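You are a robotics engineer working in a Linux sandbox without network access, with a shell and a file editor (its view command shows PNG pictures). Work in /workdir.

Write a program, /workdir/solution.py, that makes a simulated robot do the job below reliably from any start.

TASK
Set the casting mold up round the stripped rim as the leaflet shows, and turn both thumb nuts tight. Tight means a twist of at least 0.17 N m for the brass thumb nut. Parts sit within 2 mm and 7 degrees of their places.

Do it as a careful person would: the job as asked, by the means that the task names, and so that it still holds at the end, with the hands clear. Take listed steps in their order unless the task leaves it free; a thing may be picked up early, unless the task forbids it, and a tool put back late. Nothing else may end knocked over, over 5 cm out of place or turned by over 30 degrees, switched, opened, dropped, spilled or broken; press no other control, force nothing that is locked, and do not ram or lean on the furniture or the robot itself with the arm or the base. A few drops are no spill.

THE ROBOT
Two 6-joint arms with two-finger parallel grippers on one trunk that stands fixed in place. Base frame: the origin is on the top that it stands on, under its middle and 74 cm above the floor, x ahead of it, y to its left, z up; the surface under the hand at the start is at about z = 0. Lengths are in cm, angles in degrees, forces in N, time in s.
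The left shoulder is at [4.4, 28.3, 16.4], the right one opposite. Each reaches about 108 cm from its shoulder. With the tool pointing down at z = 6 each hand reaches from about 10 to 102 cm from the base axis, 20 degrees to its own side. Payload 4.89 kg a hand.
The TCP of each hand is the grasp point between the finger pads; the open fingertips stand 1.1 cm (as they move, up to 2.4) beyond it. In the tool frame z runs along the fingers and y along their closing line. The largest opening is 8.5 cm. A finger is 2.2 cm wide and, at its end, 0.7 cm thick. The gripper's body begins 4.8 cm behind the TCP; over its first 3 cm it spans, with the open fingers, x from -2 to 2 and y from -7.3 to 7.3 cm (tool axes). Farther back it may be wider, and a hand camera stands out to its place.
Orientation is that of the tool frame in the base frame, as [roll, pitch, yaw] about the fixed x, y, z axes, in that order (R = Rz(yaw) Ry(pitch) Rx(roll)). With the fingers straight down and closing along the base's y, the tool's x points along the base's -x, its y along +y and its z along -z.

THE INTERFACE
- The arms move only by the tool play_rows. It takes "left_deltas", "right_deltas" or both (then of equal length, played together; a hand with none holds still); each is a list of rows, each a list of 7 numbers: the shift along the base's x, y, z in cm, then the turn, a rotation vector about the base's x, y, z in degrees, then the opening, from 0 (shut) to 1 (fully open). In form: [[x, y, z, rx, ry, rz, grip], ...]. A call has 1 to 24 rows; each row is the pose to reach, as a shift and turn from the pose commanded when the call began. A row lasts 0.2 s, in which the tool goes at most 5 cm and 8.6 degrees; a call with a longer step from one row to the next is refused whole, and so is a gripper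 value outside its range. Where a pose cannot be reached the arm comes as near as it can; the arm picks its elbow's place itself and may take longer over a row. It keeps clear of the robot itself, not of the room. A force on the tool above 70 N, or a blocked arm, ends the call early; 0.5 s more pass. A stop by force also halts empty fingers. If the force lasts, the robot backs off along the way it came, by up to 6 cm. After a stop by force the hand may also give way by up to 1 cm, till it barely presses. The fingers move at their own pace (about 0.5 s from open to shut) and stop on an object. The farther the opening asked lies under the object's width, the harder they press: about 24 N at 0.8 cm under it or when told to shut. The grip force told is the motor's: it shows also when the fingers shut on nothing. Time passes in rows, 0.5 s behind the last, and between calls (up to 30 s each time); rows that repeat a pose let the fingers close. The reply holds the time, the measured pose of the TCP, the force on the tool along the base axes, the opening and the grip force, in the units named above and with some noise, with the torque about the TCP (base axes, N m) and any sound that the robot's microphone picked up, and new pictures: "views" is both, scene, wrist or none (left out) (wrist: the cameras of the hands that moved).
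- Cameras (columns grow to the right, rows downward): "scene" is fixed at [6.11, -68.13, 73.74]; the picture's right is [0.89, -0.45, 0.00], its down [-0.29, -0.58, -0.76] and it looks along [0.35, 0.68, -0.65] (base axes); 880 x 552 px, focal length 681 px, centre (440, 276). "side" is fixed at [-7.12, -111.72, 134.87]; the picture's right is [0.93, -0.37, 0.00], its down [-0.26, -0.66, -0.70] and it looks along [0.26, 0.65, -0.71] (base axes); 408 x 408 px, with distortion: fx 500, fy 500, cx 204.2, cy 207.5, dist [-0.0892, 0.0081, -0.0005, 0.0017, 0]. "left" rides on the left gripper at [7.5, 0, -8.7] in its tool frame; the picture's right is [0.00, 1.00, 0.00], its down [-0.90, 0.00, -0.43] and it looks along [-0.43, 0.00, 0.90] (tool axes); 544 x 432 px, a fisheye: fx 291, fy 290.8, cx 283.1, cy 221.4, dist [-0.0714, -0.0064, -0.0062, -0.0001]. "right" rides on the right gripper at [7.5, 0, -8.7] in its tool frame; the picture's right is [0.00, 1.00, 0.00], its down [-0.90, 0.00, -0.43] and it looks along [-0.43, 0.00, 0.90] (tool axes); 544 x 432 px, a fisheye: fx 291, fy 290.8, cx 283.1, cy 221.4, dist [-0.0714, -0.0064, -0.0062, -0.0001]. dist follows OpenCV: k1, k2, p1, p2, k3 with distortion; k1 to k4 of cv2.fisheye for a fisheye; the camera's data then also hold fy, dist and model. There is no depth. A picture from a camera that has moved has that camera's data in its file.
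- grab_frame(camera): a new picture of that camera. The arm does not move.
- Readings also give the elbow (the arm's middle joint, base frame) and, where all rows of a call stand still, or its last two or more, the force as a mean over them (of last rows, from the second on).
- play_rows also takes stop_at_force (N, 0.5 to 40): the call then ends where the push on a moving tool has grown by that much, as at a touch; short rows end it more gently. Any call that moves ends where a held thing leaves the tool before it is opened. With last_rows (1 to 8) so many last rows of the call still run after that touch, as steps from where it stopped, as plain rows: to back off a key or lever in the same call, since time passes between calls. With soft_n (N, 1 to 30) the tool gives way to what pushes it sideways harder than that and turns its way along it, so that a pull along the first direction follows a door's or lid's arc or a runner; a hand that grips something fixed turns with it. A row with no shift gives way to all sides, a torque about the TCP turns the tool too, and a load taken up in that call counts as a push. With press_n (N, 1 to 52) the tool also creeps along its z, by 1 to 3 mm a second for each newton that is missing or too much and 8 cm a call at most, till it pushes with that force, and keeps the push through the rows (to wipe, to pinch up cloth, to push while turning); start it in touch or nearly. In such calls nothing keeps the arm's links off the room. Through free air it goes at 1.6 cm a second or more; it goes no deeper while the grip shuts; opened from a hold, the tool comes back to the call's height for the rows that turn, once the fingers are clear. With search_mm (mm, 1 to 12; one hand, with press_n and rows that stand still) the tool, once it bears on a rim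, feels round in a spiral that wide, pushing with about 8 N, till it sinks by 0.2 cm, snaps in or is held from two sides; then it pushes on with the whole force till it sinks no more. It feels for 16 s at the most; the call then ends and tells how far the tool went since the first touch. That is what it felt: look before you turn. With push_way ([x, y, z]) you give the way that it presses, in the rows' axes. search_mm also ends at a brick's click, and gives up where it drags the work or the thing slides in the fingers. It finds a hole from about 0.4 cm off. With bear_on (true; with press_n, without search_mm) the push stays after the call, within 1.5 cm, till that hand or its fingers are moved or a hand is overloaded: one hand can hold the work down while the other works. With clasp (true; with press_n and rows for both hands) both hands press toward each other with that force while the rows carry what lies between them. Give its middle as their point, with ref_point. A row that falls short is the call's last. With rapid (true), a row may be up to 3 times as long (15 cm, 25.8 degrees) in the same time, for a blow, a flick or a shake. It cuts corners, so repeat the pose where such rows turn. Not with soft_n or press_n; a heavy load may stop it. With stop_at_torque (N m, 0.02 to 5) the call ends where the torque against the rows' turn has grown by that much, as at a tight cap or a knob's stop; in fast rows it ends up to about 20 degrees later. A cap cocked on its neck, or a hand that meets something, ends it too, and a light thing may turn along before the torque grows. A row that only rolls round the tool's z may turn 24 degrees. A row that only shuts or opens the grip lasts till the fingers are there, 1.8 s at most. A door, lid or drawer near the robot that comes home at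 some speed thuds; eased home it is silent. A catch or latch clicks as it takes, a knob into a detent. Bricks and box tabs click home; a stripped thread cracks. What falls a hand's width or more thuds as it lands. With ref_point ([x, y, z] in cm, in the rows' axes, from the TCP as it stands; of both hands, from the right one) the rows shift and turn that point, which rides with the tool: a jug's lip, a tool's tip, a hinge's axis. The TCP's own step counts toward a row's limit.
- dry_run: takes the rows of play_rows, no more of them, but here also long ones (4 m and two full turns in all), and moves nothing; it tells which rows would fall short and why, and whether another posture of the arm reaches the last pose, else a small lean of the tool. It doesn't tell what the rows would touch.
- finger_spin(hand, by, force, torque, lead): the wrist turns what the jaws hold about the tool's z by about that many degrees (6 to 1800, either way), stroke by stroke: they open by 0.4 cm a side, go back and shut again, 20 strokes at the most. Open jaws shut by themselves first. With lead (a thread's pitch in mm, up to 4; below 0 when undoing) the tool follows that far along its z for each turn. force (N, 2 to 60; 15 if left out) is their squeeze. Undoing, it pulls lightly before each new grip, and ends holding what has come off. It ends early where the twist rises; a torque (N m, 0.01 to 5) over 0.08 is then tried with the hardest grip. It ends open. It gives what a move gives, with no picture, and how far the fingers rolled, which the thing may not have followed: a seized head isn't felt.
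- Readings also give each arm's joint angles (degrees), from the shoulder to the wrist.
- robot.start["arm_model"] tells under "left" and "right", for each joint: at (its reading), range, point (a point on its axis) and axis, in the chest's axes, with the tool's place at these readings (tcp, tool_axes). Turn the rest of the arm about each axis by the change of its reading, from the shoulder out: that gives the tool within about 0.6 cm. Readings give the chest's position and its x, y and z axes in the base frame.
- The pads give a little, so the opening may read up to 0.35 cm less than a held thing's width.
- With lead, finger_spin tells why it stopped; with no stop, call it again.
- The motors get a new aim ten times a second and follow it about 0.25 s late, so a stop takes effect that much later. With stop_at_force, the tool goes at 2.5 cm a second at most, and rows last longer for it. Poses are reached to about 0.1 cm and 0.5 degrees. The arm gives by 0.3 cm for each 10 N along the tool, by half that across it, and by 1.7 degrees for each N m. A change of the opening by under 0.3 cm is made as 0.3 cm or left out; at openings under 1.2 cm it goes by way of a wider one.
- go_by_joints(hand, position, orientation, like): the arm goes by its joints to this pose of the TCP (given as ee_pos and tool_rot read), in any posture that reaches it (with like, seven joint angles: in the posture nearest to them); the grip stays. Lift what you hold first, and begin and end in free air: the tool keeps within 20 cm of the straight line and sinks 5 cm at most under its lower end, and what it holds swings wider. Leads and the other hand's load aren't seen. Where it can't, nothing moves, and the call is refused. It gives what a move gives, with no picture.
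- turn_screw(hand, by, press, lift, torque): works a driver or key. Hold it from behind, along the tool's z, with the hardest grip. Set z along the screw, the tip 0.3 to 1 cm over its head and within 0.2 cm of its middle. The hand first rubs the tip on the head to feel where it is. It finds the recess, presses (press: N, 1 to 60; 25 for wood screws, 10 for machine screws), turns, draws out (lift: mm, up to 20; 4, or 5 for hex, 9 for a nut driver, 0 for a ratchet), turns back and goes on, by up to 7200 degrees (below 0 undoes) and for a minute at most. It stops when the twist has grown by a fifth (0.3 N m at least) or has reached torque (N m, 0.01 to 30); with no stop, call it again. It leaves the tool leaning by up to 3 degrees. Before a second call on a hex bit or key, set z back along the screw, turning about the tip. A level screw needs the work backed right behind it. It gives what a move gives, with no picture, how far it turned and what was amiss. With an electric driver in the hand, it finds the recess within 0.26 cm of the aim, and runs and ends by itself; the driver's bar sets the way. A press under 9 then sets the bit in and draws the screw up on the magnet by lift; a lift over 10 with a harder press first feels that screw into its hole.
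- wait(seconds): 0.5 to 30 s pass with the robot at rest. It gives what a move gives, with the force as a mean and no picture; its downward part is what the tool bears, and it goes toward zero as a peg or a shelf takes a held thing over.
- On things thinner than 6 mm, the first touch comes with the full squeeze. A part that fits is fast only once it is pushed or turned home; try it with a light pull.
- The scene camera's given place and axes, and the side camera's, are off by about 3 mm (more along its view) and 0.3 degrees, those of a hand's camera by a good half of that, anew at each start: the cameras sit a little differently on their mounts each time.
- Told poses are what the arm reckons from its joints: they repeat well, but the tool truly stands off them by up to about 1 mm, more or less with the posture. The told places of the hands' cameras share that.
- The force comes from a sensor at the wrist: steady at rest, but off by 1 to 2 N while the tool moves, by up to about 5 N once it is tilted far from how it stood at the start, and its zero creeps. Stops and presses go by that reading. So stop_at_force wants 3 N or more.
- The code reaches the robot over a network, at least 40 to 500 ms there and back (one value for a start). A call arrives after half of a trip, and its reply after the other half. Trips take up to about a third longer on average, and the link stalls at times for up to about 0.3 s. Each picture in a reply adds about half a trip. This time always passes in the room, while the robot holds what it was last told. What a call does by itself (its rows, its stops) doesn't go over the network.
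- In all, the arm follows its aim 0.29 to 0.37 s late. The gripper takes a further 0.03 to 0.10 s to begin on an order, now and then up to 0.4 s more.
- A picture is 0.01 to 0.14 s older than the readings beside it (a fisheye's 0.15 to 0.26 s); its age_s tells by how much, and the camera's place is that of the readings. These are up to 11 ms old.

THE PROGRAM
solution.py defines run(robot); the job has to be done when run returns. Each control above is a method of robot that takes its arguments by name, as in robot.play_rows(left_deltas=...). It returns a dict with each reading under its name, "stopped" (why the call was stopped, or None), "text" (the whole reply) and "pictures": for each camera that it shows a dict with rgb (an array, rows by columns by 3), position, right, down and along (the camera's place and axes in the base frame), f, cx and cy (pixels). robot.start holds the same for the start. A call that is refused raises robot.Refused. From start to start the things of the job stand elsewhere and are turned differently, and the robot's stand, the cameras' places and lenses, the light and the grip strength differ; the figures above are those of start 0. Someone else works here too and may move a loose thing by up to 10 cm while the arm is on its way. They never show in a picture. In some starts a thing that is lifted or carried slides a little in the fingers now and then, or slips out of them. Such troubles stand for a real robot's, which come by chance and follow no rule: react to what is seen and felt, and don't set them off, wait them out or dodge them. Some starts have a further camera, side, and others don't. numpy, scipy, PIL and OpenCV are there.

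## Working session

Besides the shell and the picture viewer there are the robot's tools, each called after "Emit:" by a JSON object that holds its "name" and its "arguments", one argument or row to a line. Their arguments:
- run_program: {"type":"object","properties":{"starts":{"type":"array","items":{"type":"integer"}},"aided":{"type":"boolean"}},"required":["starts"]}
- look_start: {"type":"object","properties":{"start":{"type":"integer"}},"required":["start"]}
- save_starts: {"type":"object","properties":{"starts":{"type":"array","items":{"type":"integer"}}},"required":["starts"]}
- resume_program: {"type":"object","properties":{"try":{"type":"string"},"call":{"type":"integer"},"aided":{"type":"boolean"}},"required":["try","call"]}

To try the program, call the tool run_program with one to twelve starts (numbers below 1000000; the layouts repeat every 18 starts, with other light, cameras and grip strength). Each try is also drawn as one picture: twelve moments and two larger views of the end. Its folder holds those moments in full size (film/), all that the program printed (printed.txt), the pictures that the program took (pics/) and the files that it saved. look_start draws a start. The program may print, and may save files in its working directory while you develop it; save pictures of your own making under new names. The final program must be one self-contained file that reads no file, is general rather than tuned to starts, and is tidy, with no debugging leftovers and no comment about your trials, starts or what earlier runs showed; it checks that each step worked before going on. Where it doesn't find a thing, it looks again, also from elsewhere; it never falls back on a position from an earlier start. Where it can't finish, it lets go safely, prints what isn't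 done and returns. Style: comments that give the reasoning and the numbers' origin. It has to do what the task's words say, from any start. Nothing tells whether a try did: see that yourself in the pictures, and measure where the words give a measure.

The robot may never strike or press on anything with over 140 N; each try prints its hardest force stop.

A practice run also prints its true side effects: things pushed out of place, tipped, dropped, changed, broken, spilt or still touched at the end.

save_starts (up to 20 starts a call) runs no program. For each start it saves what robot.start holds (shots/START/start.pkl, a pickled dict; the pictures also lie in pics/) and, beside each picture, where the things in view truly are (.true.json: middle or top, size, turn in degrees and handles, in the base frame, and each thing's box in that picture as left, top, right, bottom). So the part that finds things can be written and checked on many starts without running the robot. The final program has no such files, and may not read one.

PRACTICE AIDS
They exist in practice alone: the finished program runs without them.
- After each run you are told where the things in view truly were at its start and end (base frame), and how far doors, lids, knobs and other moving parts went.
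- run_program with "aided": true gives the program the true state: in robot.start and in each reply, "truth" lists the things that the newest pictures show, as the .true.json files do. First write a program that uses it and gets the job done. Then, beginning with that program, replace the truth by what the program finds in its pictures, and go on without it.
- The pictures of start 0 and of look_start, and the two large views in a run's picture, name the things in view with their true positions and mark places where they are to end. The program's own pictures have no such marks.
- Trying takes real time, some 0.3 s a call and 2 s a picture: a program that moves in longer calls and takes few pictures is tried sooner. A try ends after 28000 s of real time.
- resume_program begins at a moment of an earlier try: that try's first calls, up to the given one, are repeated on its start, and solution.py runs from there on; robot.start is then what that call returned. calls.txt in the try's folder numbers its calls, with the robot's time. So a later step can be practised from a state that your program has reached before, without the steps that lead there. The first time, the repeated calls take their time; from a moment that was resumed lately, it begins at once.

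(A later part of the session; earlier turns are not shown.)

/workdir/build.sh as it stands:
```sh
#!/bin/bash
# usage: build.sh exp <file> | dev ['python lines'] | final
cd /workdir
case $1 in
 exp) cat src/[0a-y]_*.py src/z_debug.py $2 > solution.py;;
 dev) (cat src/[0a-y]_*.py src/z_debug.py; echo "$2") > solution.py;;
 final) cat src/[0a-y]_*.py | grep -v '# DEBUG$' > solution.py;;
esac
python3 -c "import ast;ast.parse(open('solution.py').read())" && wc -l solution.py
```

```bash
cd /workdir; cat src/e_bench.py src/f_hands.py
```

```text
# ---------------------------------------------------------------------------
# What is known of the table, and how it is learned from pictures
# ---------------------------------------------------------------------------

TABLE = 7, 57, -48, 44      # the part of the table that is searched: x from, to, y from, to
FOUND, SURE = 0.5, 0.7      # shares of a thing's edges that must show to take it as found, and to look no further

# The slack of a thing that stands flat where it was measured, or only about there;
# of a part that is more or less down in its seat; and of one that may lean on something.
NEAR = np.array([0.2, 0.2, 0.05, 0.12, 0.12, 1.0])
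FLAT = np.array([0.8, 0.8, 0.05, 0.1, 0.1, 10])
SEATED = np.array([0.1, 0.1, 0.2, 2, 2, 1])
FREE = np.array([0.6, 0.6, 0.6, 8, 8, 8])


class Trouble(Exception):
    """A step didn't go as it should; it may be tried again."""


class Fit(typing.NamedTuple):
    merit: float
    share: float
    slack: np.ndarray
    part: Body


def levelled(pose):
    return Pose(pose.t, turn(heading(pose.R[:, 0]) * Z))


def around(point, reach):
    return point[0] - reach, point[0] + reach, point[1] - reach, point[1] + reach


class Bench:
    def __init__(self):
        self.board = self.leaflet = self.base = self.stand = None
        self.sides = []         # the room beyond the board's ends, where other things lie
        self.loose = []         # parts that aren't known to be in place
        self.placed = {}        # for each step that is done, its part's pose in the base's axes
        self.refuted = []       # (shape, point) where a close look showed no such part
        self.stale = True       # the whole table has to be looked over

    def built(self):
        return {step: Body(STEPS[step][0], self.base.pose @ pose) for step, pose in self.placed.items()}

    def things(self, but=None):
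        things = [self.board, self.leaflet, self.base, self.stand, *self.loose, *self.built().values()]
        return [thing for thing in things if thing and thing is not but]

    def floors(self, point):
        """The heights of what lies under a point, or within 0.4 cm of that."""
        rays = unit(at_height(np.vstack([(0, 0), polygon(0, 0, 0.4, 6)]), -100))
        ranges = np.min([thing.entry(point + 100 * Z, rays) for thing in self.things()], 0)
        return {round(max(point[2] + 100 - distance, 0), 1) for distance in ranges}

    def seat(self, step, height=0.0):
        """A step's part in its place. The pins go with the plate, which has a little play in the base."""
        shape, pose = STEPS[step]
        if shape in ON_PINS:
            pose = self.placed.get(0, STEPS[0][1]) @ pose.shifted(-SLAB_TOP * Z)
        return Body(shape, self.base.pose @ pose.shifted(height * Z))

    def over_seat(self, step, part):
        """How high the part stands over its seat; infinite if it is beside that, or askew.
        One that has missed its pin or slots is at least 0.6 cm off, one way or another."""
        seat = self.seat(step)
        off = part.middle - seat.middle
        askew = part.pose.tilt if part.shape in ROUND else min(
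            np.linalg.norm(turn_vector(twin.pose.R @ seat.pose.R.T))
            for twin in ([part] if part.shape is PLATE else twins(part)))
        return abs(off[2]) if np.hypot(*off[:2]) < 0.25 and askew < 5 else np.inf

    def accept(self, step, part):
        self.loose.remove(part)
        seat = STEPS[step][1]
        measured = levelled(self.base.pose.inv() @ part.pose).at_height(seat.t[2])
        self.placed[step] = measured if part.shape is PLATE else seat

    # --- The base, the stand, the board and the leaflet -------------------------

    def find_fixtures(self, views):
        low = TopView(views, TABLE, BOARD_THICK, 0.2)
        self.board = low.board()
        # Things beyond the board's ends aren't measured; they are given 15 cm of height.
        ends = self.board.points()[:, 1]
        self.sides = [block(rectangle(10, 80, end, end + way * 40), 0, 15, 5.0)
                      for end, way in ((ends.max() + 2, 1), (ends.min() - 1, -1))]
        # The leaflet stands behind the work and faces the robot.
        self.leaflet = next((Body(LEAFLET, pose) for pose in low.matches(LEAFLET, range(-30, 31, 2))), None)
        top = TopView(views, TABLE, BOARD_THICK + SLAB_TOP, 0.2)
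        base = self.find_fixture(views, BASE, top)
        if not base:
            raise Trouble("the mold's base is not in sight")
        self.base, self.stand = base, self.find_fixture(views, STAND, top)

    def find_fixture(self, views, shape, top):
        for pose in top.matches(shape, range(-180, 0, 4))[:3]:
            # The base is alike at both ends; these turns put the cone's end to the right, as the leaflet shows it.
            body = Body(shape, pose.at_height(BOARD_THICK))
            within = [Body(STEPS[step][0], body.pose @ seat) for step, seat in self.placed.items() if shape is BASE]
            fit(views, [body], [FLAT], within, view_slack=2 * ARM)
            if support(views, body, within).share > FOUND:
                return body

    def measure(self, views, others, view_slack=FIXED):
        """Measure the base afresh, since it stands loose, and the plate in it while its pins are needed."""
        base, built = Body(BASE, levelled(self.base.pose)), self.built()
        plate = [built.pop(0)] if 0 in built and len(built) < 4 else []
        others = [*built.values(), *others]
        fit(views, [base, *plate], [NEAR, *(NEAR * (0.5, 0.5, 1, 1, 1, 0.7) for _ in plate)], others,
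            view_slack=view_slack)
        share = support(views, base, [*plate, *others]).share
        log("  base", views[0].number, show(base.pose), "%.2f" % share)  # DEBUG
        # A part that has fallen onto it may hide much of it.
        if share < 0.4:
            self.stale = True
            raise Trouble("the base is not where it was")
        self.base = base
        if plate:
            self.placed[0] = levelled(base.pose.inv() @ plate[0].pose).at_height(SLAB_TOP)

    # --- The parts -------------------------------------------------------------------

    def rests(self, part, turns):
        """The part, turned in each of these ways, on each floor under it."""
        floors = self.floors(part.middle)
        return [resting(part.shape, R, part.middle, floor) for R in turns for floor in floors]

    def fitted(self, guess, slack, views):
        """Fit a guess; one that may lean is also tried resting flat. Gives the fits that could be true."""
        shape, others = guess.shape, [thing for thing in self.things() if thing is not self.leaflet]
        part = Body(shape, guess.pose)
        fit(views, [part], [slack], others)
        # Only the pins tell the plate's ends and sides apart, and only lip and hub the rim's.
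        if shape in (PLATE, RIM):
            part = max(flipped(part, 180 * np.array([0 * Z, X, Y, Z][:4 if shape is PLATE else 2])),
                       key=lambda part: support(views, part, others).margin + 3 * part.pose.R[2, 2])
        share, colour = support(views, part, others).share, colour_share(views, part, others)
        # It has to rest on something, and be sunk in nothing but the pins and studs that go into it.
        sunk = min(other.distance(part.points(), 0) for other in others) < -0.45
        afloat = clearance([part], others, 0.5) > 0.45
        refuted = any(shape is other and apart(point, part.middle) < 1.5 for other, point in self.refuted)
        # Parts mostly rest flat, and mostly upright; that decides between fits that are about as good.
        merit = share + 0.5 * colour + 0.1 * (slack is not FREE) + 0.03 * (part.pose.tilt < 5)
        log_guess(part, merit, share, colour, sunk + 2 * afloat, slack is not FREE)  # DEBUG
        if share > FOUND and colour > 0.3 and not (sunk or afloat or refuted):
            yield Fit(merit, share, slack, part)
        if slack is FREE:
            rank, twin, off = nearest_rest(part)
            R = swing(twin.pose.R @ KINDS[shape].ups[rank], Z) @ part.pose.R
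            for flat in self.rests(part, [R]) if off < 25 else ():
                yield from self.fitted(flat, FLAT, views)

    def guesses(self, shape, views, area):
        """Groups of guesses with their slack: first upright where the view from above shows the part's
        outline, then in any way where the pictures show its colour."""
        things = self.things()
        if shape not in WALLS:
            top = TopView(views, area, max(shape.size[2], 1.6), 0.2)
            parts = [Body(shape, pose) for pose in top.matches(shape, [0] if shape in ROUND else range(0, 180, 4))]
            alike = [thing for thing in things if thing is self.leaflet or COLOURS.get(thing.shape) is COLOURS[shape]]
            parts = [part for part in parts if all(thing.distance(part.middle[None], 1) > 0.3 for thing in alike)]
            for part in parts[:3]:
                yield self.rests(part, [part.pose.R]), FREE
        silhouettes = Silhouettes(views, shape, things)
        turns = [turn(yaw * Z) @ swing(up, Z) for up in KINDS[shape].ups for yaw in range(0, 360, 30 if up[0] else 360)]
        for blob in silhouettes.blobs(area):
            parts = silhouettes.poses(blob)
            if parts and shape in ROUND:
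                # A small part's outline tells little of how it is turned.
                yield self.rests(parts[0], turns), FLAT
            yield parts, FREE

    def find(self, shape, views, area, hints=(), enough=SURE):
        """Measure a part that is none of the known things: by the hints, else anywhere in the area."""
        fits = []
        for parts, slack in itertools.chain(hints, self.guesses(shape, views, area)):
            fits += [fitted for part in parts for fitted in self.fitted(part, slack, views)]
            if any(fitted.share > enough and fitted.slack is not FREE for fitted in fits):
                break
        log_fits(shape, views, fits)  # DEBUG
        if fits:
            _, _, slack, part = max(fits, key=lambda fitted: fitted.merit)
            fit(views, [part], [slack], self.things(self.leaflet), FINE, view_slack=ARM)
            return part

    def missing(self, shape):
        """How many parts of this shape are neither placed nor known to lie somewhere."""
        return sum(other is shape for other, _ in STEPS) - sum(thing.shape is shape for thing in self.things())

    def find_parts(self, views):
        """Find, to about 0.3 cm, all parts that aren't placed.
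        A small part fits into a big one of its colour, so the big ones go first."""
        self.loose = []
        for y in STAND_SLOTS if self.stand else ():
            walls = [Body(shape, self.stand.pose @ level(0, y, STAND_FLOOR)) for shape in WALLS if self.missing(shape)]
            for wall in walls:
                fit(views, [wall], [NEAR], [self.stand], FINE)
            shares = [support(views, wall, [self.stand]).share for wall in walls]
            if max(shares, default=0) > FOUND + 0.1:
                self.loose.append(walls[np.argmax(shares)])
        for shape in (PLATE, FRAME, *WALLS, *ROUND):
            while self.missing(shape) and (part := self.find(shape, views, TABLE, enough=FOUND + 0.05)):
                self.loose.append(part)
        self.stale = False

    def review(self, views):
        """A placed part that is plainly gone from its seat, and seen elsewhere, counts as loose again."""
        for step, part in self.built().items():
            pose = self.placed.pop(step)
            gone = support(views, part, self.things()).margin < -15 and colour_share(views, part, self.things()) < 0.3
            moved = gone and self.find(part.shape, views, around(part.middle, 12))
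            if moved and self.over_seat(step, moved) > 0.5:
                self.loose.append(moved)
            else:
                self.placed[step] = pose


# ---------------------------------------------------------------------------
# The hands
# ---------------------------------------------------------------------------

DOWN = np.diag([-1.0, 1.0, -1.0])             # fingers down, camera toward the robot
CAMERA_AT, CAMERA_TILT = np.array([7.5, 0.0, -8.8]), 25.4
NEAREST = 26.0          # nearer to its own first joint, a hand that points down meets its arm
PARKED = 115            # swung so far outward, an arm leaves the whole table to the other
HIGH = 34.0             # the fingers then pass over the leaflet (27 high) and all else on the table


def pointing(yaw, lean=0.0):
    """Fingers down, turned by yaw; a lean above 0 swings the camera's side up."""
    return turn(yaw * Z) @ turn(lean * Y) @ DOWN


def yaw_and_lean(R):
    """Split an orientation into a turn about the vertical and the rotation vector of its lean."""
    lean = swing(-Z, R[:, 2])
    return heading(-(lean.T @ R)[:, 0]), turn_vector(lean)


class Hand:
    def __init__(self, robot, name, readings):
        self.robot, self.name, self.readings = robot, name, readings
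        self.side = 1 if name == "left" else -1
        model = robot.start["arm_model"][name]
        self.pivot = np.array(model["point"][0][:2]) + robot.start["chest position"][:2]
        self.offset = abs((np.array(model["tcp"]) - model["point"][0]) @ model["axis"][1])
        self.mount = None           # the camera's error on its mount, once it is measured
        self.aim = self.pose        # the commanded pose, which rows count from
        self.opening = self.width   # the commanded opening

    def read(self, name):
        return np.array(self.readings[f"{self.name}_{name}"], float)

    @property
    def pose(self):
        return Pose(self.read("ee_pos"), Rotation.from_euler("xyz", self.read("tool_rot"), degrees=True).as_matrix())

    @property
    def width(self):
        return float(self.read("width"))

    def call(self, control, **arguments):
        try:
            reply = getattr(self.robot, control)(**arguments)
        except self.robot.Refused as refusal:
            raise Trouble(f"{control} was refused: {refusal}") from refusal
        if control != "dry_run":
            self.readings.update(reply)
        log_call(self, control, arguments, reply)  # DEBUG
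        return reply

    def bearing(self, point):
        """The heading of the arm when its wrist is over that point."""
        reach = point[:2] - self.pivot
        return heading(reach) + self.side * np.degrees(np.arcsin(min(self.offset / np.linalg.norm(reach), 1)))

    def roll(self, pose):
        """About how far the wrist is rolled at that pose; it ends at 175 degrees either way."""
        return wrap(yaw_and_lean(pose.R)[0] - self.bearing(pose(WRIST_AT)))

    def wrist(self, pose):
        centre = pose(WRIST_AT)
        outward = turn((self.bearing(centre) + self.side * 90) * Z) @ X
        back = self.side * unit(np.cross(outward, pose.R[:, 2]))
        return Body(WRIST, Pose(centre, np.c_[back, outward, np.cross(back, outward)]))

    def distance(self, point):
        return np.linalg.norm(point[:2] - self.pivot)

    def reachable(self, pose):
        """That pose, pushed out of the ring round the arm's foot that the hand can't enter."""
        out = np.append(unit(pose.t[:2] - self.pivot), 0)
        return pose.shifted(out * max(NEAREST - self.distance(pose.t), 0))

    def way(self, start, goal, step):
        """Poses after start on the way to goal, rolling the way round that the wrist can."""
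        yaws = [self.roll(p) + self.bearing(p(WRIST_AT)) for p in (start, goal)]
        leans = [yaw_and_lean(p.R)[1] for p in (start, goal)]
        turning = abs(yaws[1] - yaws[0]) + np.linalg.norm(leans[1] - leans[0])
        length = np.linalg.norm(goal.t - start.t)
        count = int(max(length / step, turning / 8.0)) + 1
        poses = [Pose(start.t + s * (goal.t - start.t),
                      turn(leans[0] + s * (leans[1] - leans[0])) @ pointing(yaws[0] + s * (yaws[1] - yaws[0])))
                 for s in np.arange(1, count) / count]
        return [*(map(self.reachable, poses) if length > 10 else poses), goal]

    def rows(self, poses):
        grip = float(np.clip(self.opening / FULL_OPEN, 0, 1))
        rows = [[*(pose.t - self.aim.t).tolist(), *turn_vector(pose.R @ self.aim.R.T).tolist(), grip] for pose in poses]
        return {f"{self.name}_deltas": rows}

    def reaches(self, *goals):
        if any(abs(self.roll(goal)) > 165 for goal in goals):
            return False
        poses = self.way(self.aim, goals[0], 20)
        return "fall short" not in self.call("dry_run", **self.rows([*poses[:-1][5::6], *goals]))["text"]

    def play(self, poses, picture=False, **options):
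        """Follow poses; 22 rows a call keep its turn under 180 degrees. Tells why it ended early, if it did."""
        for first in range(0, len(poses), 22):
            part = poses[first:first + 22]
            last = picture and first + 22 >= len(poses)
            reply = self.call("play_rows", **self.rows(part), **options, **({"views": "wrist"} if last else {}))
            trouble = reply["stopped"] or ("can't reach" if "out of reach" in reply["text"] else None)
            # A call that ends early leaves the hand commanded to where it is.
            self.aim = self.pose if trouble or "press_n" in options else part[-1]
            if trouble:
                return trouble

    def move(self, *goals, settle=0, picture=False):
        """Move through free air. The arm follows 0.3 s late, so it waits a row at each corner."""
        poses = []
        for start, goal in zip((self.aim, *goals), goals):
            if np.abs(goal.t - start.t).max() > 0.01 or np.abs(goal.R - start.R).max() > 0.001:
                poses += poses[-1:] + self.way(start, goal, 4.2)
        trouble = self.play((poses or [self.aim]) + [goals[-1]] * settle, picture)
        if trouble:
            raise Trouble(f"the {self.name} hand: {trouble}")

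    def look(self, *goals):
        """Move and take a picture; it is up to 0.26 s old, so the hand first stands for three rows."""
        self.move(*goals, settle=3, picture=True)
        view = View(self.readings["pictures"][self.name], self.mount or Pose(), gripper(self.pose, self.width, False))
        log_view(self, view)  # DEBUG
        return view

    def feel(self, *legs, force=4):
        """Move along legs of (goal, cm a row) till something is touched; True if it was."""
        poses = []
        for start, (goal, step) in zip((self.aim, *(goal for goal, _ in legs)), legs):
            poses += self.way(start, goal, step)
        return bool(self.play(poses + poses[-1:], stop_at_force=force))

    def search(self):
        """Feel round for the hole that the held part just missed, and push the part in; True if it was caught.
        A harder push would tip a flat part out of the fingers."""
        return "it sank" in (self.play([self.aim] * 3, press_n=4, search_mm=3) or "")

    def set_opening(self, opening):
        self.opening = opening
        self.play([self.aim] * 2)

    def swing_to(self, goal):
        """Swing the arm round its foot, high up, to that angle outward from straight ahead."""
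        now = self.side * heading(self.aim.t[:2] - self.pivot)
        angles = self.side * np.linspace(max(now, 0), goal, int(abs(goal - max(now, 0)) / 35) + 2)
        stops = [Pose((*(self.pivot + 46 * turn(a * Z)[:2, 0]), HIGH), pointing(a)) for a in angles]
        if abs(goal - now) > 5:
            self.move(self.aim.at_height(HIGH), *stops)
```

```bash
cd /workdir; cat src/g_holds.py; sed -n 1,215p src/h_job.py
```

```text
# ---------------------------------------------------------------------------
# Ways to hold a part
# ---------------------------------------------------------------------------

# How far the hand may lean. With the camera on the lower side, that comes near the table sooner.
LEAN, LEAN_ON_CAMERA = 54, 44


class Hold(typing.NamedTuple):
    drawback: float
    tool: Pose
    width: float
    part: Body          # the part, or a twin of it
    up: np.ndarray      # what of it is to point up when it is put down; None if it goes into the mold


def opening_for(width, spare=1.0):
    # On their way to an opening under 1.2 the fingers first go wider.
    return float(np.clip(width + spare, 1.3, FULL_OPEN))


def may_lean(R, up):
    return angle(R[:, 2], -up) < LEAN and angle(R[:, 0], up) < 90 + LEAN_ON_CAMERA


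def building_holds(part):
    """The holds with which a part goes into the mold."""
    kind = KINDS[part.shape]
    part = min(twins(part), key=lambda twin: round(twin.pose.tilt))
    # A small part on the table beside the board is taken higher up, where the fingers clear the board.
    tips = [(kind.tip + higher, higher / 2) for higher in (0, 0.45)[:1 + (part.shape in ROUND)]]
    reach = fingertip(kind.width - 0.15)
    holds = [Hold(drawback, part.pose @ Pose(Z * (tip + reach), pointing(yaw)), kind.width, part, None)
             for tip, drawback in tips for yaw in kind.yaws]
    return [hold for hold in holds if may_lean(hold.tool.R, Z)]


def turning_holds(part, up):
    """The holds with which a part can be taken as it lies, and put down with its direction up pointing up.

    For a quarter turn the hand leans one way to take it and the other way to put it down.
    """
    holds = []
    for twin, (centre, half, axis) in itertools.product(twins(part), KINDS[part.shape].handles):
        later, closing = twin.pose.R @ up, twin.pose.R[:, axis]
        if abs(closing @ later) > 0.1:
            continue
        spans = [np.linspace(-h, h, min(int(h / 0.04), 18) + 1) if k != axis else [0] for k, h in enumerate(half)]
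        patch = twin.pose(centre + np.array(list(itertools.product(*spans))))
        for lean in range(-50, 51, 10):
            fingers = turn(lean * closing) @ unit(np.cross(closing, np.cross(closing, later)))
            ways = [np.c_[np.cross(y, fingers), y, fingers] for y in (closing, -closing)]
            ways = [R for R in ways if may_lean(R, Z) and may_lean(R, later)]
            for drawback, tip in pad_places(twin, patch, half[axis], ways[0], later) if ways else ():
                drawback += (abs(lean) + angle(fingers, -Z)) / 300
                width = 2 * half[axis]
                holds += [Hold(drawback, Pose(tip - fingers * fingertip(width - 0.15), R), width, twin, up) for R in ways]
    return sorted(holds, key=lambda hold: hold.drawback)


def pad_places(part, patch, half_width, R, later):
    """Good places for the middle of the fingertips on a patch of the part, each with its drawback.

    The pads should cover much of the patch, near the part's middle. Their corners have to stay 0.12 over
    what it lies on. Where they reach under what will be its underside, it falls that much when let go.
    """
    flat = (patch - patch[0]) @ R
    low, high = flat.min(0), flat.max(0)
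    x, z = (grid.ravel() for grid in np.meshgrid(np.linspace(low[0] - 0.8, high[0] + 0.8, 35),
                                                 np.arange(low[2], min(high[2] + 1.2, low[2] + 3.4), 0.06)))
    tips = patch[0] + x[:, None] * R[:, 0] + z[:, None] * R[:, 2]
    over = lambda up: tips @ up - np.abs(up @ R[:, :2]) @ (1.1, half_width + 1.0) - (part.points() @ up).min() - 0.12
    covered = (np.abs(flat[:, 0] - x[:, None]) < 1.05) & (flat[:, 2] < z[:, None] - 0.03)
    weights = covered / (covered.sum(1, keepdims=True) + 1e-9)
    # The length of an even spread of points is the root of 12 times their variance.
    length = np.sqrt(12 * np.abs(weights @ flat ** 2 - (weights @ flat) ** 2).sum(1))
    fall = np.maximum(-over(later), 0)
    drawbacks = (1.5 * fall - np.minimum(length, 1.2) + 0.08 * np.linalg.norm(weights @ patch - part.middle, axis=1)
                 + 0.1 * np.maximum(0.3 - over(Z), 0))
    best = {}
    for k in sorted(np.flatnonzero((over(Z) > 0) & (length > 0.3) & (fall < 0.45)), key=lambda k: drawbacks[k]):
        best.setdefault((round(x[k] / 1.5), round(z[k] / 0.5)), (drawbacks[k], tips[k]))
    return list(best.values())


def ways_on(part):
    """Lists of holds, from those that take the part straight to the mold to those that only move it elsewhere."""
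    yield building_holds(part)
    for up in KINDS[part.shape].ups:
        yield turning_holds(part, up)


# ---------------------------------------------------------------------------
# The job. One hand works at a time; the other is swung out of its way.
# ---------------------------------------------------------------------------

# From 29 cm up a camera covers about 30 by 60 cm, so these stops show each place three times or more.
SURVEY = (40, 22), (28, 12), (38, 2), (28, -10), (40, -16), (36, -32), (28, -24)
TWIST = 0.25        # N m; half as much again as the 0.17 that is asked
PITCH = 1.0         # mm, of the M6 studs
TRIES = 14          # looks at one part; each leads to one move with it


class Job:
    def __init__(self, robot):
        readings = dict(robot.start)
        self.hand, self.idle = Hand(robot, "left", readings), Hand(robot, "right", readings)
        self.bench = Bench()
        self.load = None        # the held part, with its pose in the tool's axes
        self.hold = None        # how it was taken
        self.failed = []        # the tool's poses in which taking a part went wrong
        self.twisted = {}       # for each nut that is on its thread, whether the wrist felt it go tight

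    # --- Moving and looking ------------------------------------------------------

    def room(self, pose, limit, opening, but=None, stretch=1.0, load=None):
        """The clearance of hand, wrist and load with the tool at that pose."""
        movers = [gripper(pose, opening), self.hand.wrist(pose)]
        movers += [Body(load.shape, pose @ load.pose)] if load else []
        sides = self.bench.sides if angle(pose.R[:, 2], -Z) > 20 else []
        return clearance(movers, self.bench.things(but) + sides, limit, stretch)

    def route(self, goal):
        """Up, across and down, no higher than it takes to pass 1.5 cm clear of everything."""
        hand = self.hand
        if apart(goal.t, hand.aim.t) < 0.5 and np.linalg.norm(turn_vector(goal.R @ hand.aim.R.T)) < 4:
            return (goal,)
        opening = hand.width if self.load else max(hand.width, hand.opening)
        for height in (*np.arange(goal.t[2], HIGH, 1.0), HIGH):
            corners = hand.aim.at_height(max(height, hand.aim.t[2])), goal.at_height(height)
            poses = corners[0], *hand.way(*corners, 2.0)
            if all(self.room(pose, 1.5, opening, load=self.load) >= 1.5 for pose in poses[::-1]):
                break
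        return *corners, goal

    def look_from(self, pose):
        """Take a picture from that pose, or from the nearest that is free and in reach."""
        hand = self.hand
        inward = ((35, 0, 0) - pose.t) * (1, 1, 0)
        for share in (0, 0.1, 0.2, 0.35, 0.5):
            there = hand.reachable(pose.shifted(share * inward))
            while self.bench.base and there.t[2] < HIGH and self.room(there, 2.0, FULL_OPEN) < 2.0:
                there = there.shifted(Z)
            if hand.reaches(there):
                return hand.look(*(self.route(there) if self.bench.base else [there]))
        raise Trouble(f"the {hand.name} hand can't get there to look")

    def look_at(self, body, turned=0):
        """Three pictures from a triangle over the body, so that no edge lies along all lines between them."""
        hand = self.hand
        hand.opening = FULL_OPEN
        roll = np.clip(hand.roll(hand.aim), -100, 100)
        yaw = hand.bearing(body.middle) + roll - np.copysign(turned, roll)
        above = Pose(body.middle, pointing(yaw)).at_height(max(body.points()[:, 2].max() + 7, 11))
        poses = [above @ Pose((x, y, 0)) for x, y in ((0, -7), (-8, 0), (0, 7))]
        if apart(poses[2].t, hand.aim.t) < apart(poses[0].t, hand.aim.t):
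            poses.reverse()
        return [self.look_from(pose) for pose in poses]

    def change_hands(self):
        self.hand.swing_to(PARKED)
        self.hand, self.idle = self.idle, self.hand
        self.hand.swing_to(0)

    # --- Getting to know the table -------------------------------------------------

    def survey(self):
        hand, bench = self.hand, self.bench
        hand.opening = FULL_OPEN
        hand.move(hand.aim.at_height(max(hand.aim.t[2], 29)))
        views = [self.look_from(Pose((x, y, 29), pointing(0))) for x, y in SURVEY]
        bench.find_fixtures(views)
        if not hand.mount:
            self.calibrate()
            for view in views:
                view.pose = view.told @ hand.mount
            bench.find_fixtures(views)
        bench.find_parts(views)
        log_bench(bench)  # DEBUG

    def calibrate(self):
        """The camera may sit 0.2 cm off its told place. Seen with the hand turned five ways,
        the base must stay where it is, and that tells the error."""
        hand, bench, views = self.hand, self.bench, []
        hand.opening = FULL_OPEN
        sight = turn(-(CAMERA_TILT - 5) * Y) @ Z        # a little over the fingers
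        for yaw, lean in ((50, 0), (-10, 0), (-90, 25), (-90, 0), (-130, -15)):
            R = pointing(hand.side * yaw, lean)
            views.append(self.look_from(Pose(bench.base.pose(3 * Z) - R @ (CAMERA_AT + 22 * sight), R)))
        base, others = Body(BASE, levelled(bench.base.pose).at_height(BOARD_THICK)), bench.things(bench.base)
        mount = fit(views, [base], [FLAT], others, (7, 5, *COARSE[1:]), view_slack=ARM, mount_slack=MOUNT)
        share = support(views, base, others).share
        log("mount", hand.name, show(mount), show(base.pose), "%.2f" % share)  # DEBUG
        if share < FOUND:
            bench.stale = True
            raise Trouble(f"the {hand.name} camera could not be checked on the base")
        hand.mount, bench.base = mount, base

    def candidate(self, step):
        """The loose part to use for a step: of two alike the nearer, which may also be in the other's way."""
        bench, shape = self.bench, STEPS[step][0]
        if bench.stale or not any(part.shape is shape for part in bench.loose):
            self.survey()
        parts = [part for part in bench.loose if part.shape is shape]
        if not parts:
            bench.refuted = []
            raise Trouble("it is nowhere in sight")
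        return min(parts, key=lambda part: apart(part.middle, bench.seat(step).middle))

    def inspect(self, step, part):
        """Look at a part from close by, and follow it if it has rolled on or been moved."""
        bench, shape, misses = self.bench, part.shape, 0
        for _ in range(4):
            if self.hand.distance(part.middle) < NEAREST + 0.5:
                self.change_hands()
            if not self.hand.mount:
                self.calibrate()
            views = self.look_at(part, 70 * misses)
            at_mold = bench.base.distance(part.middle[None] * (1, 1, 0) + Z, 2) < 2
            if at_mold:
                bench.measure(views, bench.loose, ARM)
            seats = [bench.seat(step, height) for height in (0, 0.6) if at_mold]
            bench.loose.remove(part)
            found = bench.find(shape, views, around(part.middle, 12 + shape.size[0] / 2),
                               [(seats, SEATED), ([part], FREE)])
            misses += not found
            if misses == 2:
                break
            bench.loose.append(found or part)
            if found and apart(found.middle, part.middle) < 2.5:
                if at_mold:
                    bench.review(views)
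                return found
            part = found or part
        bench.refuted.append((shape, part.middle))
        bench.stale = True
        raise Trouble("it is not where it was seen")

    # --- Picking up and putting down ---------------------------------------------------

    def approach(self, hold):
        """From where the hand comes down: with the fingertips over the part, sliding past the faces to be gripped."""
        closing = hold.tool.R[:, 1]
        up = unit(Z - closing * closing[2])
        lowest = hold.tool(Z * fingertip(hold.width))[2] - np.abs(hold.tool.R[2, :2]) @ (1.1, hold.width / 2 + 1)
        return hold.tool.shifted(up * max(hold.part.points()[:, 2].max() + 0.6 - lowest, 1) / up[2])

    def usable(self, holds, part, least=0.1):
        """The holds with room for the hand, each with the opening to come with; the roomiest and best first.
        Under the fingertips a quarter of the gap will do."""
        hand, rated = self.hand, []
        for hold in holds[:400]:
            if abs(hand.roll(hold.tool)) > 160:
                continue
            for spare in (1.0, 0.5):
                opening = opening_for(hold.width, spare)
                gap = min(self.room(hold.tool, 0.5, width, part, 4.0) for width in (opening, hold.width))
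                if gap > least:
                    break
            else:
                continue
            way = hand.way(hold.tool, self.approach(hold), 1.2)
            if (clearance([gripper(hold.tool, opening)], [hold.part], 0.1) > 0.05
                    and all(self.room(pose, 0.2, opening, part) > least for pose in way)):
                tried = sum(np.linalg.norm(pose(2 * (Y + Z)) - hold.tool(2 * (Y + Z))) < 0.7 for pose in self.failed)
                turning = abs(hand.roll(hold.tool) - hand.roll(hand.aim)) / 4000
                rated.append((hold.drawback - gap - 0.6 * spare + tried + turning, hold, opening))
            if len(rated) == 24:
                break
        return [rest for _, *rest in sorted(rated, key=lambda entry: entry[0])]

    def first_in_reach(self, holds, part, least=0.1):
        return next(((hold, opening) for hold, opening in self.usable(holds, part, least)[:8]
                     if self.hand.reaches(self.approach(hold), hold.tool)), None)

    def choose_hold(self, part):
        """The hold that gets the part furthest on. In a tight place the fingers may have to brush past things."""
        for least, holds in ((least, holds) for least in (0.1, -0.2) for holds in ways_on(part)):
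            if choice := self.first_in_reach(holds, part, least):
                return choice
        if self.idle.distance(part.middle) > NEAREST + 0.5:
            self.change_hands()
        raise Trouble("the hand can't get at it")

    def pick(self, part, hold, opening):
        hand, approach = self.hand, self.approach(hold)
        self.failed.append(hold.tool)
        hand.opening = opening
        hand.move(*self.route(approach), settle=1)
        # A touch just short of the goal is the board's edge or the like under a fingertip; the hold is still good.
        if hand.feel((hold.tool, 0.3)) and np.linalg.norm(hand.pose.t - hold.tool.t) > (0.45 if part.shape in ROUND else 0.2):
            hand.move(approach)
            raise Trouble("a finger met something on the way down")
        # 0.8 under the width gives the full grip, and on nothing the fingers don't swing down into the table.
        hand.set_opening(max(hold.width - 0.9, 0))
        log("  grip", hand.name, show(hand.pose), "width", hold.width, hand.width, hand.read("contact_force"), "up", hold.up)  # DEBUG
        # The pads square the part up and centre it between them; the rest of the hand's error stays.
        error = hand.pose.inv() @ hold.tool
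        held = Pose(error.t * (1, 0, 1), turn(turn_vector(error.R) * Y)) @ hold.tool.inv() @ hold.part.pose
        # No part weighs 3 N, so one that takes 8 N to lift is caught in something.
        lifted = hand.aim.shifted(unit(approach.t - hold.tool.t))
        if abs(hand.width - hold.width) > 0.25 or (hand.feel((lifted, 0.4), force=8) and self.gripping(hold)):
            hand.set_opening(opening)
            hand.move(approach)
            raise Trouble("the fingers didn't get it")
        self.failed.pop()
        self.bench.loose.remove(part)
```

```bash
cd /workdir; sed -n 215,420p src/h_job.py; cat src/z_debug.py
```

```text
        self.bench.loose.remove(part)
        self.load, self.hold = Body(part.shape, held), hold
        self.check_load()

    def gripping(self, hold):
        return abs(self.hand.width - hold.width) < 0.3

    def check_load(self):
        if not self.gripping(self.hold):
            raise Trouble("it slipped out of the fingers")

    def let_go(self):
        """Open a little, note where the part is, and draw the fingers up clear of it."""
        hand = self.hand
        part = Body(self.load.shape, hand.pose @ self.load.pose)
        hand.set_opening(opening_for(self.hold.width, 0.6))
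        self.load = None
        self.bench.loose.append(part)
        hand.move(self.approach(self.hold._replace(tool=hand.aim, part=part)).shifted(Z))

    def free_spots(self):
        """Places on the board, those in the open and near the hand first, 4 cm apart."""
        bench, hand = self.bench, self.hand
        spots = at_height(np.mgrid[TABLE[0]:TABLE[1], TABLE[2]:TABLE[3]].reshape(2, -1).T, 0)
        reach = np.linalg.norm(spots[:, :2] - hand.pivot, axis=1)
        spots = spots[(bench.board.shape.solids[0].distance(spots, 10) < -3.5) & (reach > 32) & (reach < 65)]
        gaps = np.min([solid.distance(thing.pose.inv()(spots + Z * thing.pose(solid.middle)[2]), 100)
                       for thing in bench.things(bench.board) for solid in thing.shape.solids], 0)
        merits = np.minimum(gaps, 8) - 0.04 * np.linalg.norm(spots - hand.aim.t, axis=1)
        chosen = []
        for spot in spots[np.argsort(-merits)]:
            if len(chosen) < 14 and all(apart(spot, other) >= 4 for other in chosen):
                chosen.append(spot)
        return chosen

    def put_down(self, up):
        """Put the held part on a free spot of the board, with its direction up pointing up,
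        and if possible turned so that the hand can take it on from there."""
        hand, load, bench = self.hand, self.load, self.bench
        R = hand.aim.R @ load.pose.R
        opening = opening_for(self.hold.width)
        turns = [turn(yaw * Z) @ swing(R @ up, Z) @ R for yaw in sorted(range(-150, 181, 30), key=abs)]
        rank = [tuple(other) for other in KINDS[load.shape].ups].index(tuple(up))
        for picky, spot, R in itertools.product((True, False), self.free_spots(), turns):
            part = resting(load.shape, R, spot, BOARD_THICK)
            goal = part.pose @ load.pose.inv()
            over = goal.shifted(1.5 * Z)
            if (abs(hand.roll(goal)) > 160 or clearance([part], bench.things(bench.board), 1.0, 2.0) < 1.0
                    or self.room(goal.shifted(0.6 * Z), 0.8, opening, bench.board) < 0.8
                    or not hand.reaches(goal.shifted(5 * Z), goal)):
                continue
            if picky and not self.first_in_reach(next(itertools.islice(ways_on(part), rank, None))[:8], None):
                continue
            log("  put down", show(part.pose), "tool", show(goal), "picky", picky)  # DEBUG
            hand.move(*self.route(over))
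            self.check_load()
            # Slowly at the end: it may hang lower than it was taken, and a fingertip may touch first.
            hand.feel((goal.shifted(0.8 * Z), 0.2), (goal.shifted(-0.3 * Z), 0.06), force=3)
            log("  touched at %.2f" % (hand.pose.t[2] - goal.t[2]), hand.width, hand.read("contact_force"))  # DEBUG
            return self.let_go()
        raise Trouble("there is no room to put it down")

    # --- Building ------------------------------------------------------------------------

    def tool_at(self, step, yaw):
        """The tool's pose with the held part in its seat, turned by yaw."""
        return self.bench.seat(step).pose @ level(0, 0, 0, yaw) @ self.load.pose.inv()

    def choose_yaw(self, step):
        """How to turn the part in its seat so that the fingers have room, and hide least of the base."""
        hand, shape, options = self.hand, self.load.shape, []
        for yaw in ANY if shape in ROUND else (0,) if shape is PLATE else (0, 180):
            pose = self.tool_at(step, yaw).shifted(Z * (KINDS[shape].rest + 0.15))
            gap = min(self.room(pose, 0.5, opening, stretch=4.0) for opening in (hand.width, opening_for(hand.width)))
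            drawback = (0.005 * apart(pose(CAMERA_AT), self.bench.base.middle) + 10 * (abs(hand.roll(pose)) > 160)
                        + abs(hand.roll(pose) - hand.roll(hand.aim)) / 4000)
            options.append((drawback - gap, yaw))
        return min(options)[1]

    def line_up(self, step, yaw):
        """Hold the part 1.2 cm over where it would first touch. One picture then shows both the base and how the
        part sits in the fingers, in which it may have slid down. Returns the tool's pose at the seat."""
        hand, shape = self.hand, self.load.shape
        for _ in range(3):
            hover = self.tool_at(step, yaw).shifted(Z * (KINDS[shape].entry + 1.2))
            view = hand.look(*self.route(hover))
            self.check_load()
            parts = [Body(shape, hand.pose @ self.load.pose.shifted(slid * Z)) for slid in (0, 0.35, 0.7, 1.05)]
            # The pads leave it no play across them; it can only shift and swing between them.
            for part in parts:
                fit([view], [part], [np.array([0.06, 0.04, 0.15, 0.2, 1.2, 0.3])], (), FINE, hand.pose.R)
            supports = [support([view], part) for part in parts]
            best = np.argmax([found.margin + 2 * (k == 0) for k, found in enumerate(supports)])
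            before = self.load.middle  # DEBUG
            if supports[best].share > 0.4:
                self.load.pose = hand.pose.inv() @ parts[best].pose
            log("  in hand", view.number, (self.load.middle - before).round(2), "tilt %.1f" % (hand.pose @ self.load.pose).tilt, ["%d/%d" % found for found in supports])  # DEBUG
            self.bench.measure([view], [Body(shape, hand.pose @ self.load.pose), *self.bench.loose])
            goal = self.tool_at(step, yaw)
            if apart(goal.t, hover.t) < 0.3:
                return goal
        raise Trouble("it could not be lined up")

    def insert(self, step):
        """Lower the held part into its seat and let go. Its play is about 0.05 cm, no more than the arm's
        scatter, so where it catches on the way in, the hand feels round for the hole."""
        hand, kind = self.hand, KINDS[self.load.shape]
        yaw = self.choose_yaw(step)
        for _ in range(2):
            goal = self.line_up(step, yaw)
            legs = [(kind.entry + 0.3, 0.2), (kind.entry - 0.35, 0.1), (kind.rest + 0.4, 0.3), (kind.rest - 0.3, 0.1)]
            hand.feel(*((goal.shifted(z * Z), pace) for z, pace in (legs if kind.entry - kind.rest > 1 else legs[::3])))
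            short = lambda: hand.pose.t[2] - goal.t[2] - kind.rest
            log("  down", (goal.R.T @ (hand.pose.t - goal.t)).round(2), "short %.2f" % short(), show(hand.pose))  # DEBUG
            caught = short() < 0.2 or (self.gripping(self.hold) and hand.search())
            log("  search", (goal.R.T @ (hand.pose.t - goal.t)).round(2), "short %.2f" % short(), caught, hand.width) if "search" in LOG["last"] else 0  # DEBUG
            # Whether it really sits is seen afterwards.
            if caught or short() < max(0.35, (kind.entry - kind.rest) / 2) or not self.gripping(self.hold):
                return self.let_go()
            hand.move(hand.aim.at_height(goal.t[2] + kind.entry + 1.2))
        raise Trouble("it doesn't go into its place")

    def tighten(self, step, nut):
        """Run a nut down its stud, six turns, and on until the wrist feels the twist."""
        hand, kind = self.hand, KINDS[NUT]
        at = self.bench.seat(step).pose.at_height(nut.pose.t[2] + kind.tip + fingertip(kind.width)).t
        grasp = Pose(at, pointing(hand.bearing(at)))
        hand.opening = opening_for(kind.width)
        hand.move(*self.route(grasp.shifted(2.5 * Z)), settle=1)
        if hand.feel((grasp, 0.3)):
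            raise Trouble("a finger met something on the way down")
        # A call makes about three turns.
        for _ in range(4):
            reply = hand.call("finger_spin", hand=hand.name, by=1080, lead=PITCH, torque=TWIST)
            hand.aim, hand.opening = hand.pose, hand.width
            self.twisted[step] = "torque asked for" in reply["text"]
            log("  spin", reply["fingers rolled"], reply["stopped"], show(hand.pose), hand.width)  # DEBUG
            if self.twisted[step]:
                break
        hand.move(hand.aim.shifted(3 * Z))

    def advance(self, step):
        """Look at the step's part, and either find the step done or make the next move with it."""
        part = self.inspect(step, self.candidate(step))
        height = self.bench.over_seat(step, part)
        log("  part", show(part.pose), "over seat %.2f" % height)  # DEBUG
        if height < 0.3 and (part.shape is not NUT or self.twisted.get(step)):
            self.bench.accept(step, part)
        # A nut that is on its thread must not be pulled at, whatever the pictures say.
        elif part.shape is NUT and (height < 0.9 or (step in self.twisted
                                                     and apart(part.middle, self.bench.seat(step).middle) < 0.5)):
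            self.tighten(step, part)
        else:
            hold, opening = self.choose_hold(part)
            self.pick(part, hold, opening)
            if hold.up is None:
                self.insert(step)
            else:
                self.put_down(hold.up)

    # --- The whole -------------------------------------------------------------------------

    def free_hand(self):
        """After trouble: put down what is still held, or note where it fell from, and get the hand up."""
        hand = self.hand
        if self.load and self.gripping(self.hold):
            part = Body(self.load.shape, hand.pose @ self.load.pose)
            ups = KINDS[part.shape].ups
            self.put_down(ups[0] if self.hold.up is None else min(ups, key=lambda up: angle(part.pose.R @ up, Z)))
        elif self.load:
            self.bench.loose.append(Body(self.load.shape, hand.pose @ self.load.pose))
            self.load = None
        hand.move(hand.aim.at_height(max(hand.aim.t[2], 16)))

    def run(self):
        names = [KINDS[shape].name for shape, _ in STEPS]
        to_do = lambda: [step for step in range(len(STEPS)) if step not in self.bench.placed]
        tries, troubled = collections.Counter(), False
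        log_start(self)  # DEBUG
        while to_do() and tries[step := to_do()[0]] < TRIES:
            tries[step] += 1
            try:
                log_step(self, step, names[step])  # DEBUG
                if troubled:
                    self.free_hand()
                self.idle.swing_to(PARKED)
                troubled = False
                self.advance(step)
            except Trouble as trouble:
                print(f"{names[step]}: {trouble}")
                troubled = True
        try:
            self.free_hand()
        except Trouble as trouble:
            print(f"leaving the work: {trouble}")
        print("Not done: " + ", ".join(names[step] for step in to_do()) if to_do()
              else "The mold is set up and both nuts are tight.")


def run(robot):
    Job(robot).run()


import os, pickle, time  # DEBUG
LOG = {"n": 0, "calls": 0, "t0": time.process_time(), "last": ""}  # DEBUG
CONFIG = {}  # DEBUG
def log(*a): print(*a, flush=True)  # DEBUG
def log_call(hand, control, arguments, reply):  # DEBUG
    if control == "dry_run":  # DEBUG
        if "fall short" in reply["text"]: print("   dry", hand.name, np.round(list(arguments.values())[0][-1], 0), reply["text"][:200].replace("\n", " "), file=open("trace.txt", "a"))  # DEBUG
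        return  # DEBUG
    LOG["calls"] += 1; LOG["clock"] = reply["clock"]; LOG["last"] = " ".join(arguments)  # DEBUG
    with open("trace.txt", "a") as f: print(LOG["calls"], reply["clock"], hand.name, control, {k: (len(v) if "deltas" in k else v) for k, v in arguments.items()}, show(hand.pose), hand.width, hand.read("contact_force"), [l[:300] for l in reply["text"].split("\n") if not l.startswith(("left_", "right_", "left j", "right j", "chest", "truth", "clock"))], file=f)  # DEBUG
def log_view(hand, view):  # DEBUG
    LOG["n"] += 1; view.number = LOG["n"]; m = hand.mount or Pose()  # DEBUG
    pickle.dump(dict(rgb=view.image.astype(np.uint8), told=(view.told.t, view.told.R), mount=(m.t, m.R), hand=hand.name, grippers=[(hand.width, hand.pose.t, hand.pose.R)], truth=hand.readings.get("truth"), focal=view.focal, centre=view.centre, bend=view.bend, clock=LOG["clock"]), open("v%03d.pkl" % LOG["n"], "wb"))  # DEBUG
def show(p):  # DEBUG
    return "(%.2f %.2f %.2f | %.1f %.1f %.1f)" % (*p.t, *Rotation.from_matrix(p.R).as_euler("xyz", degrees=True))  # DEBUG
SHAPES = {k: v for k, v in dict(globals()).items() if isinstance(v, Shape)}  # DEBUG
def shape_name(s): return next((k for k, v in SHAPES.items() if v is s), None)  # DEBUG
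def log_bench(b):  # DEBUG
    log("bench base", show(b.base.pose), "stand", b.stand and show(b.stand.pose), "leaflet", b.leaflet and show(b.leaflet.pose), "board x %.1f" % b.board.points()[:, 0].min())  # DEBUG
    log("  ", "; ".join("%s %.1f %.1f" % (shape_name(p.shape), *p.middle[:2]) + (" t%.0f" % p.pose.tilt) * (p.pose.tilt > 5) for p in b.loose))  # DEBUG
GUESSES = []  # DEBUG
def log_guess(part, *a): GUESSES.append((*a, part))  # DEBUG
def log_fits(shape, views, fits):  # DEBUG
    if len(views) < 5 and not CONFIG.get("quiet"):  # DEBUG
        best = sorted(GUESSES, key=lambda g: -g[0])[:1]  # DEBUG
        log("  find", views[0].number, shape_name(shape), "guesses", len(GUESSES), ["%.2f/%.2f%s t%.0f" % (f.merit, f.share, "free" * (f.slack is FREE), f.part.pose.tilt) for f in sorted(fits, key=lambda f: -f.merit)[:3]] or ["none: %.2f %.2f col %.2f bad %d flat %d" % g[:5] for g in best])  # DEBUG
    if not CONFIG.get("keep"): GUESSES.clear()  # DEBUG
def dump_state(job):  # DEBUG
    b = job.bench; P = lambda p: p and (p.t, p.R); B = lambda x: x and (shape_name(x.shape), P(x.pose))  # DEBUG
    return dict(hand=job.hand.name, hands={h.name: (P(h.mount), P(h.aim), h.opening) for h in (job.hand, job.idle)}, board=b.board and b.board.shape.solids[0].points[:8], leaflet=B(b.leaflet), base=B(b.base), stand=B(b.stand), loose=[B(x) for x in b.loose], placed={k: P(p) for k, p in b.placed.items()}, load=B(job.load), view=LOG["n"], twisted=job.twisted, stale=b.stale, calls=LOG["calls"])  # DEBUG
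def load_bench(b, d):  # DEBUG
    B = lambda x: x and Body(SHAPES[x[0]], Pose(*x[1]))  # DEBUG
    b.board = block(d["board"][:4, :2], -1, BOARD_THICK, 0.5); ends = b.board.points()[:, 1]; b.stale = d.get("stale", False)  # DEBUG
    b.sides = [block(rectangle(10, 80, end, end + way * 40), 0, 15, 5.0) for end, way in ((ends.max() + 2, 1), (ends.min() - 1, -1))]  # DEBUG
    b.leaflet, b.base, b.stand, b.loose = B(d["leaflet"]), B(d["base"]), B(d["stand"]), [B(x) for x in d["loose"]]  # DEBUG
    b.placed = {k: Pose(*p) for k, p in d["placed"].items()} if isinstance(d["placed"], dict) else {k: Pose(*p) for k, (s, p) in enumerate(d["placed"])}  # DEBUG
def load_state(job, d):  # DEBUG
    if job.hand.name != d["hand"]: job.hand, job.idle = job.idle, job.hand  # DEBUG
    for h in (job.hand, job.idle):  # DEBUG
        m, a, h.opening = d["hands"][h.name]; h.mount, h.aim = m and Pose(*m), Pose(*a)  # DEBUG
    load_bench(job.bench, d); job.twisted = d.get("twisted", {})  # DEBUG
    if d["load"]: job.bench.loose.append(Body(SHAPES[d["load"][0]], job.hand.pose @ Pose(*d["load"][1])))  # DEBUG
class Finished(Exception): pass  # DEBUG
def log_step(job, step, what):  # DEBUG
    if step >= CONFIG.get("last", 99): raise SystemExit  # DEBUG
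    log("==", step, what, "clock", LOG.get("clock"), "view", LOG["n"], "cpu %.0f" % (time.process_time() - LOG["t0"]))  # DEBUG
    pickle.dump(dump_state(job), open("state_%03d.pkl" % LOG["n"], "wb"))  # DEBUG
def log_start(job):  # DEBUG
    if CONFIG.get("state"): load_state(job, pickle.load(open(CONFIG["state"], "rb")))  # DEBUG
    start = int("".join(c for c in os.getcwd().split("start")[-1] if c.isdigit()) or 0)  # DEBUG
    drops = list(CONFIG.get("drops", {}).get(start, ())); rng = np.random.default_rng(start); line_up = job.line_up  # DEBUG
    def dropping(step, yaw):  # DEBUG
        if step not in drops: return line_up(step, yaw)  # DEBUG
        drops.remove(step); hand = job.hand; grip = hand.opening  # DEBUG
        a, b, c = job.route(job.tool_at(step, yaw).shifted(Z * (KINDS[job.load.shape].entry + 1.2))); hand.move(a)  # DEBUG
        poses = hand.way(a, b, 4.2)[:22]; cut = int(rng.uniform(0.3, 1.0) * len(poses)); rows = hand.rows((poses + poses[-1:] * 2)[:cut + 3])  # DEBUG
        for r in rows[hand.name + "_deltas"][cut:]: r[6] = min(1, (job.hold.width + 0.8) / FULL_OPEN)  # DEBUG
        hand.call("play_rows", **rows); hand.aim = hand.pose; log("  INJECTED DROP at", show(hand.pose)); job.hold = job.hold._replace(width=-5)  # DEBUG
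        raise Trouble("dropped on purpose")  # DEBUG
    job.line_up = dropping  # DEBUG
```

```bash
cd /workdir; ./build.sh dev; python3 dev/undefined.py 2>&1 | tail -20
```

```text
1800 solution.py
unused local power in __init__ 716
unused local colour in matches 751
unused local points in unlike 852
unused local rays in floors 908
unused local floors in rests 982
unused local alike in guesses 1012
unused local y in find_parts 1049
unused local grip in rows 1166
unused local reach in building_holds 1256
unused local drawback in turning_holds 1268
unused local tip in turning_holds 1268
unused local width in turning_holds 1268
unused local above in look_at 1378
unused local s in load_bench 1770
unused local grip in dropping 1791
unused local c in dropping 1791
unused globals: ['Finished', 'run']
unused methods: []
long lines: [648, 840, 1287, 1521]
```

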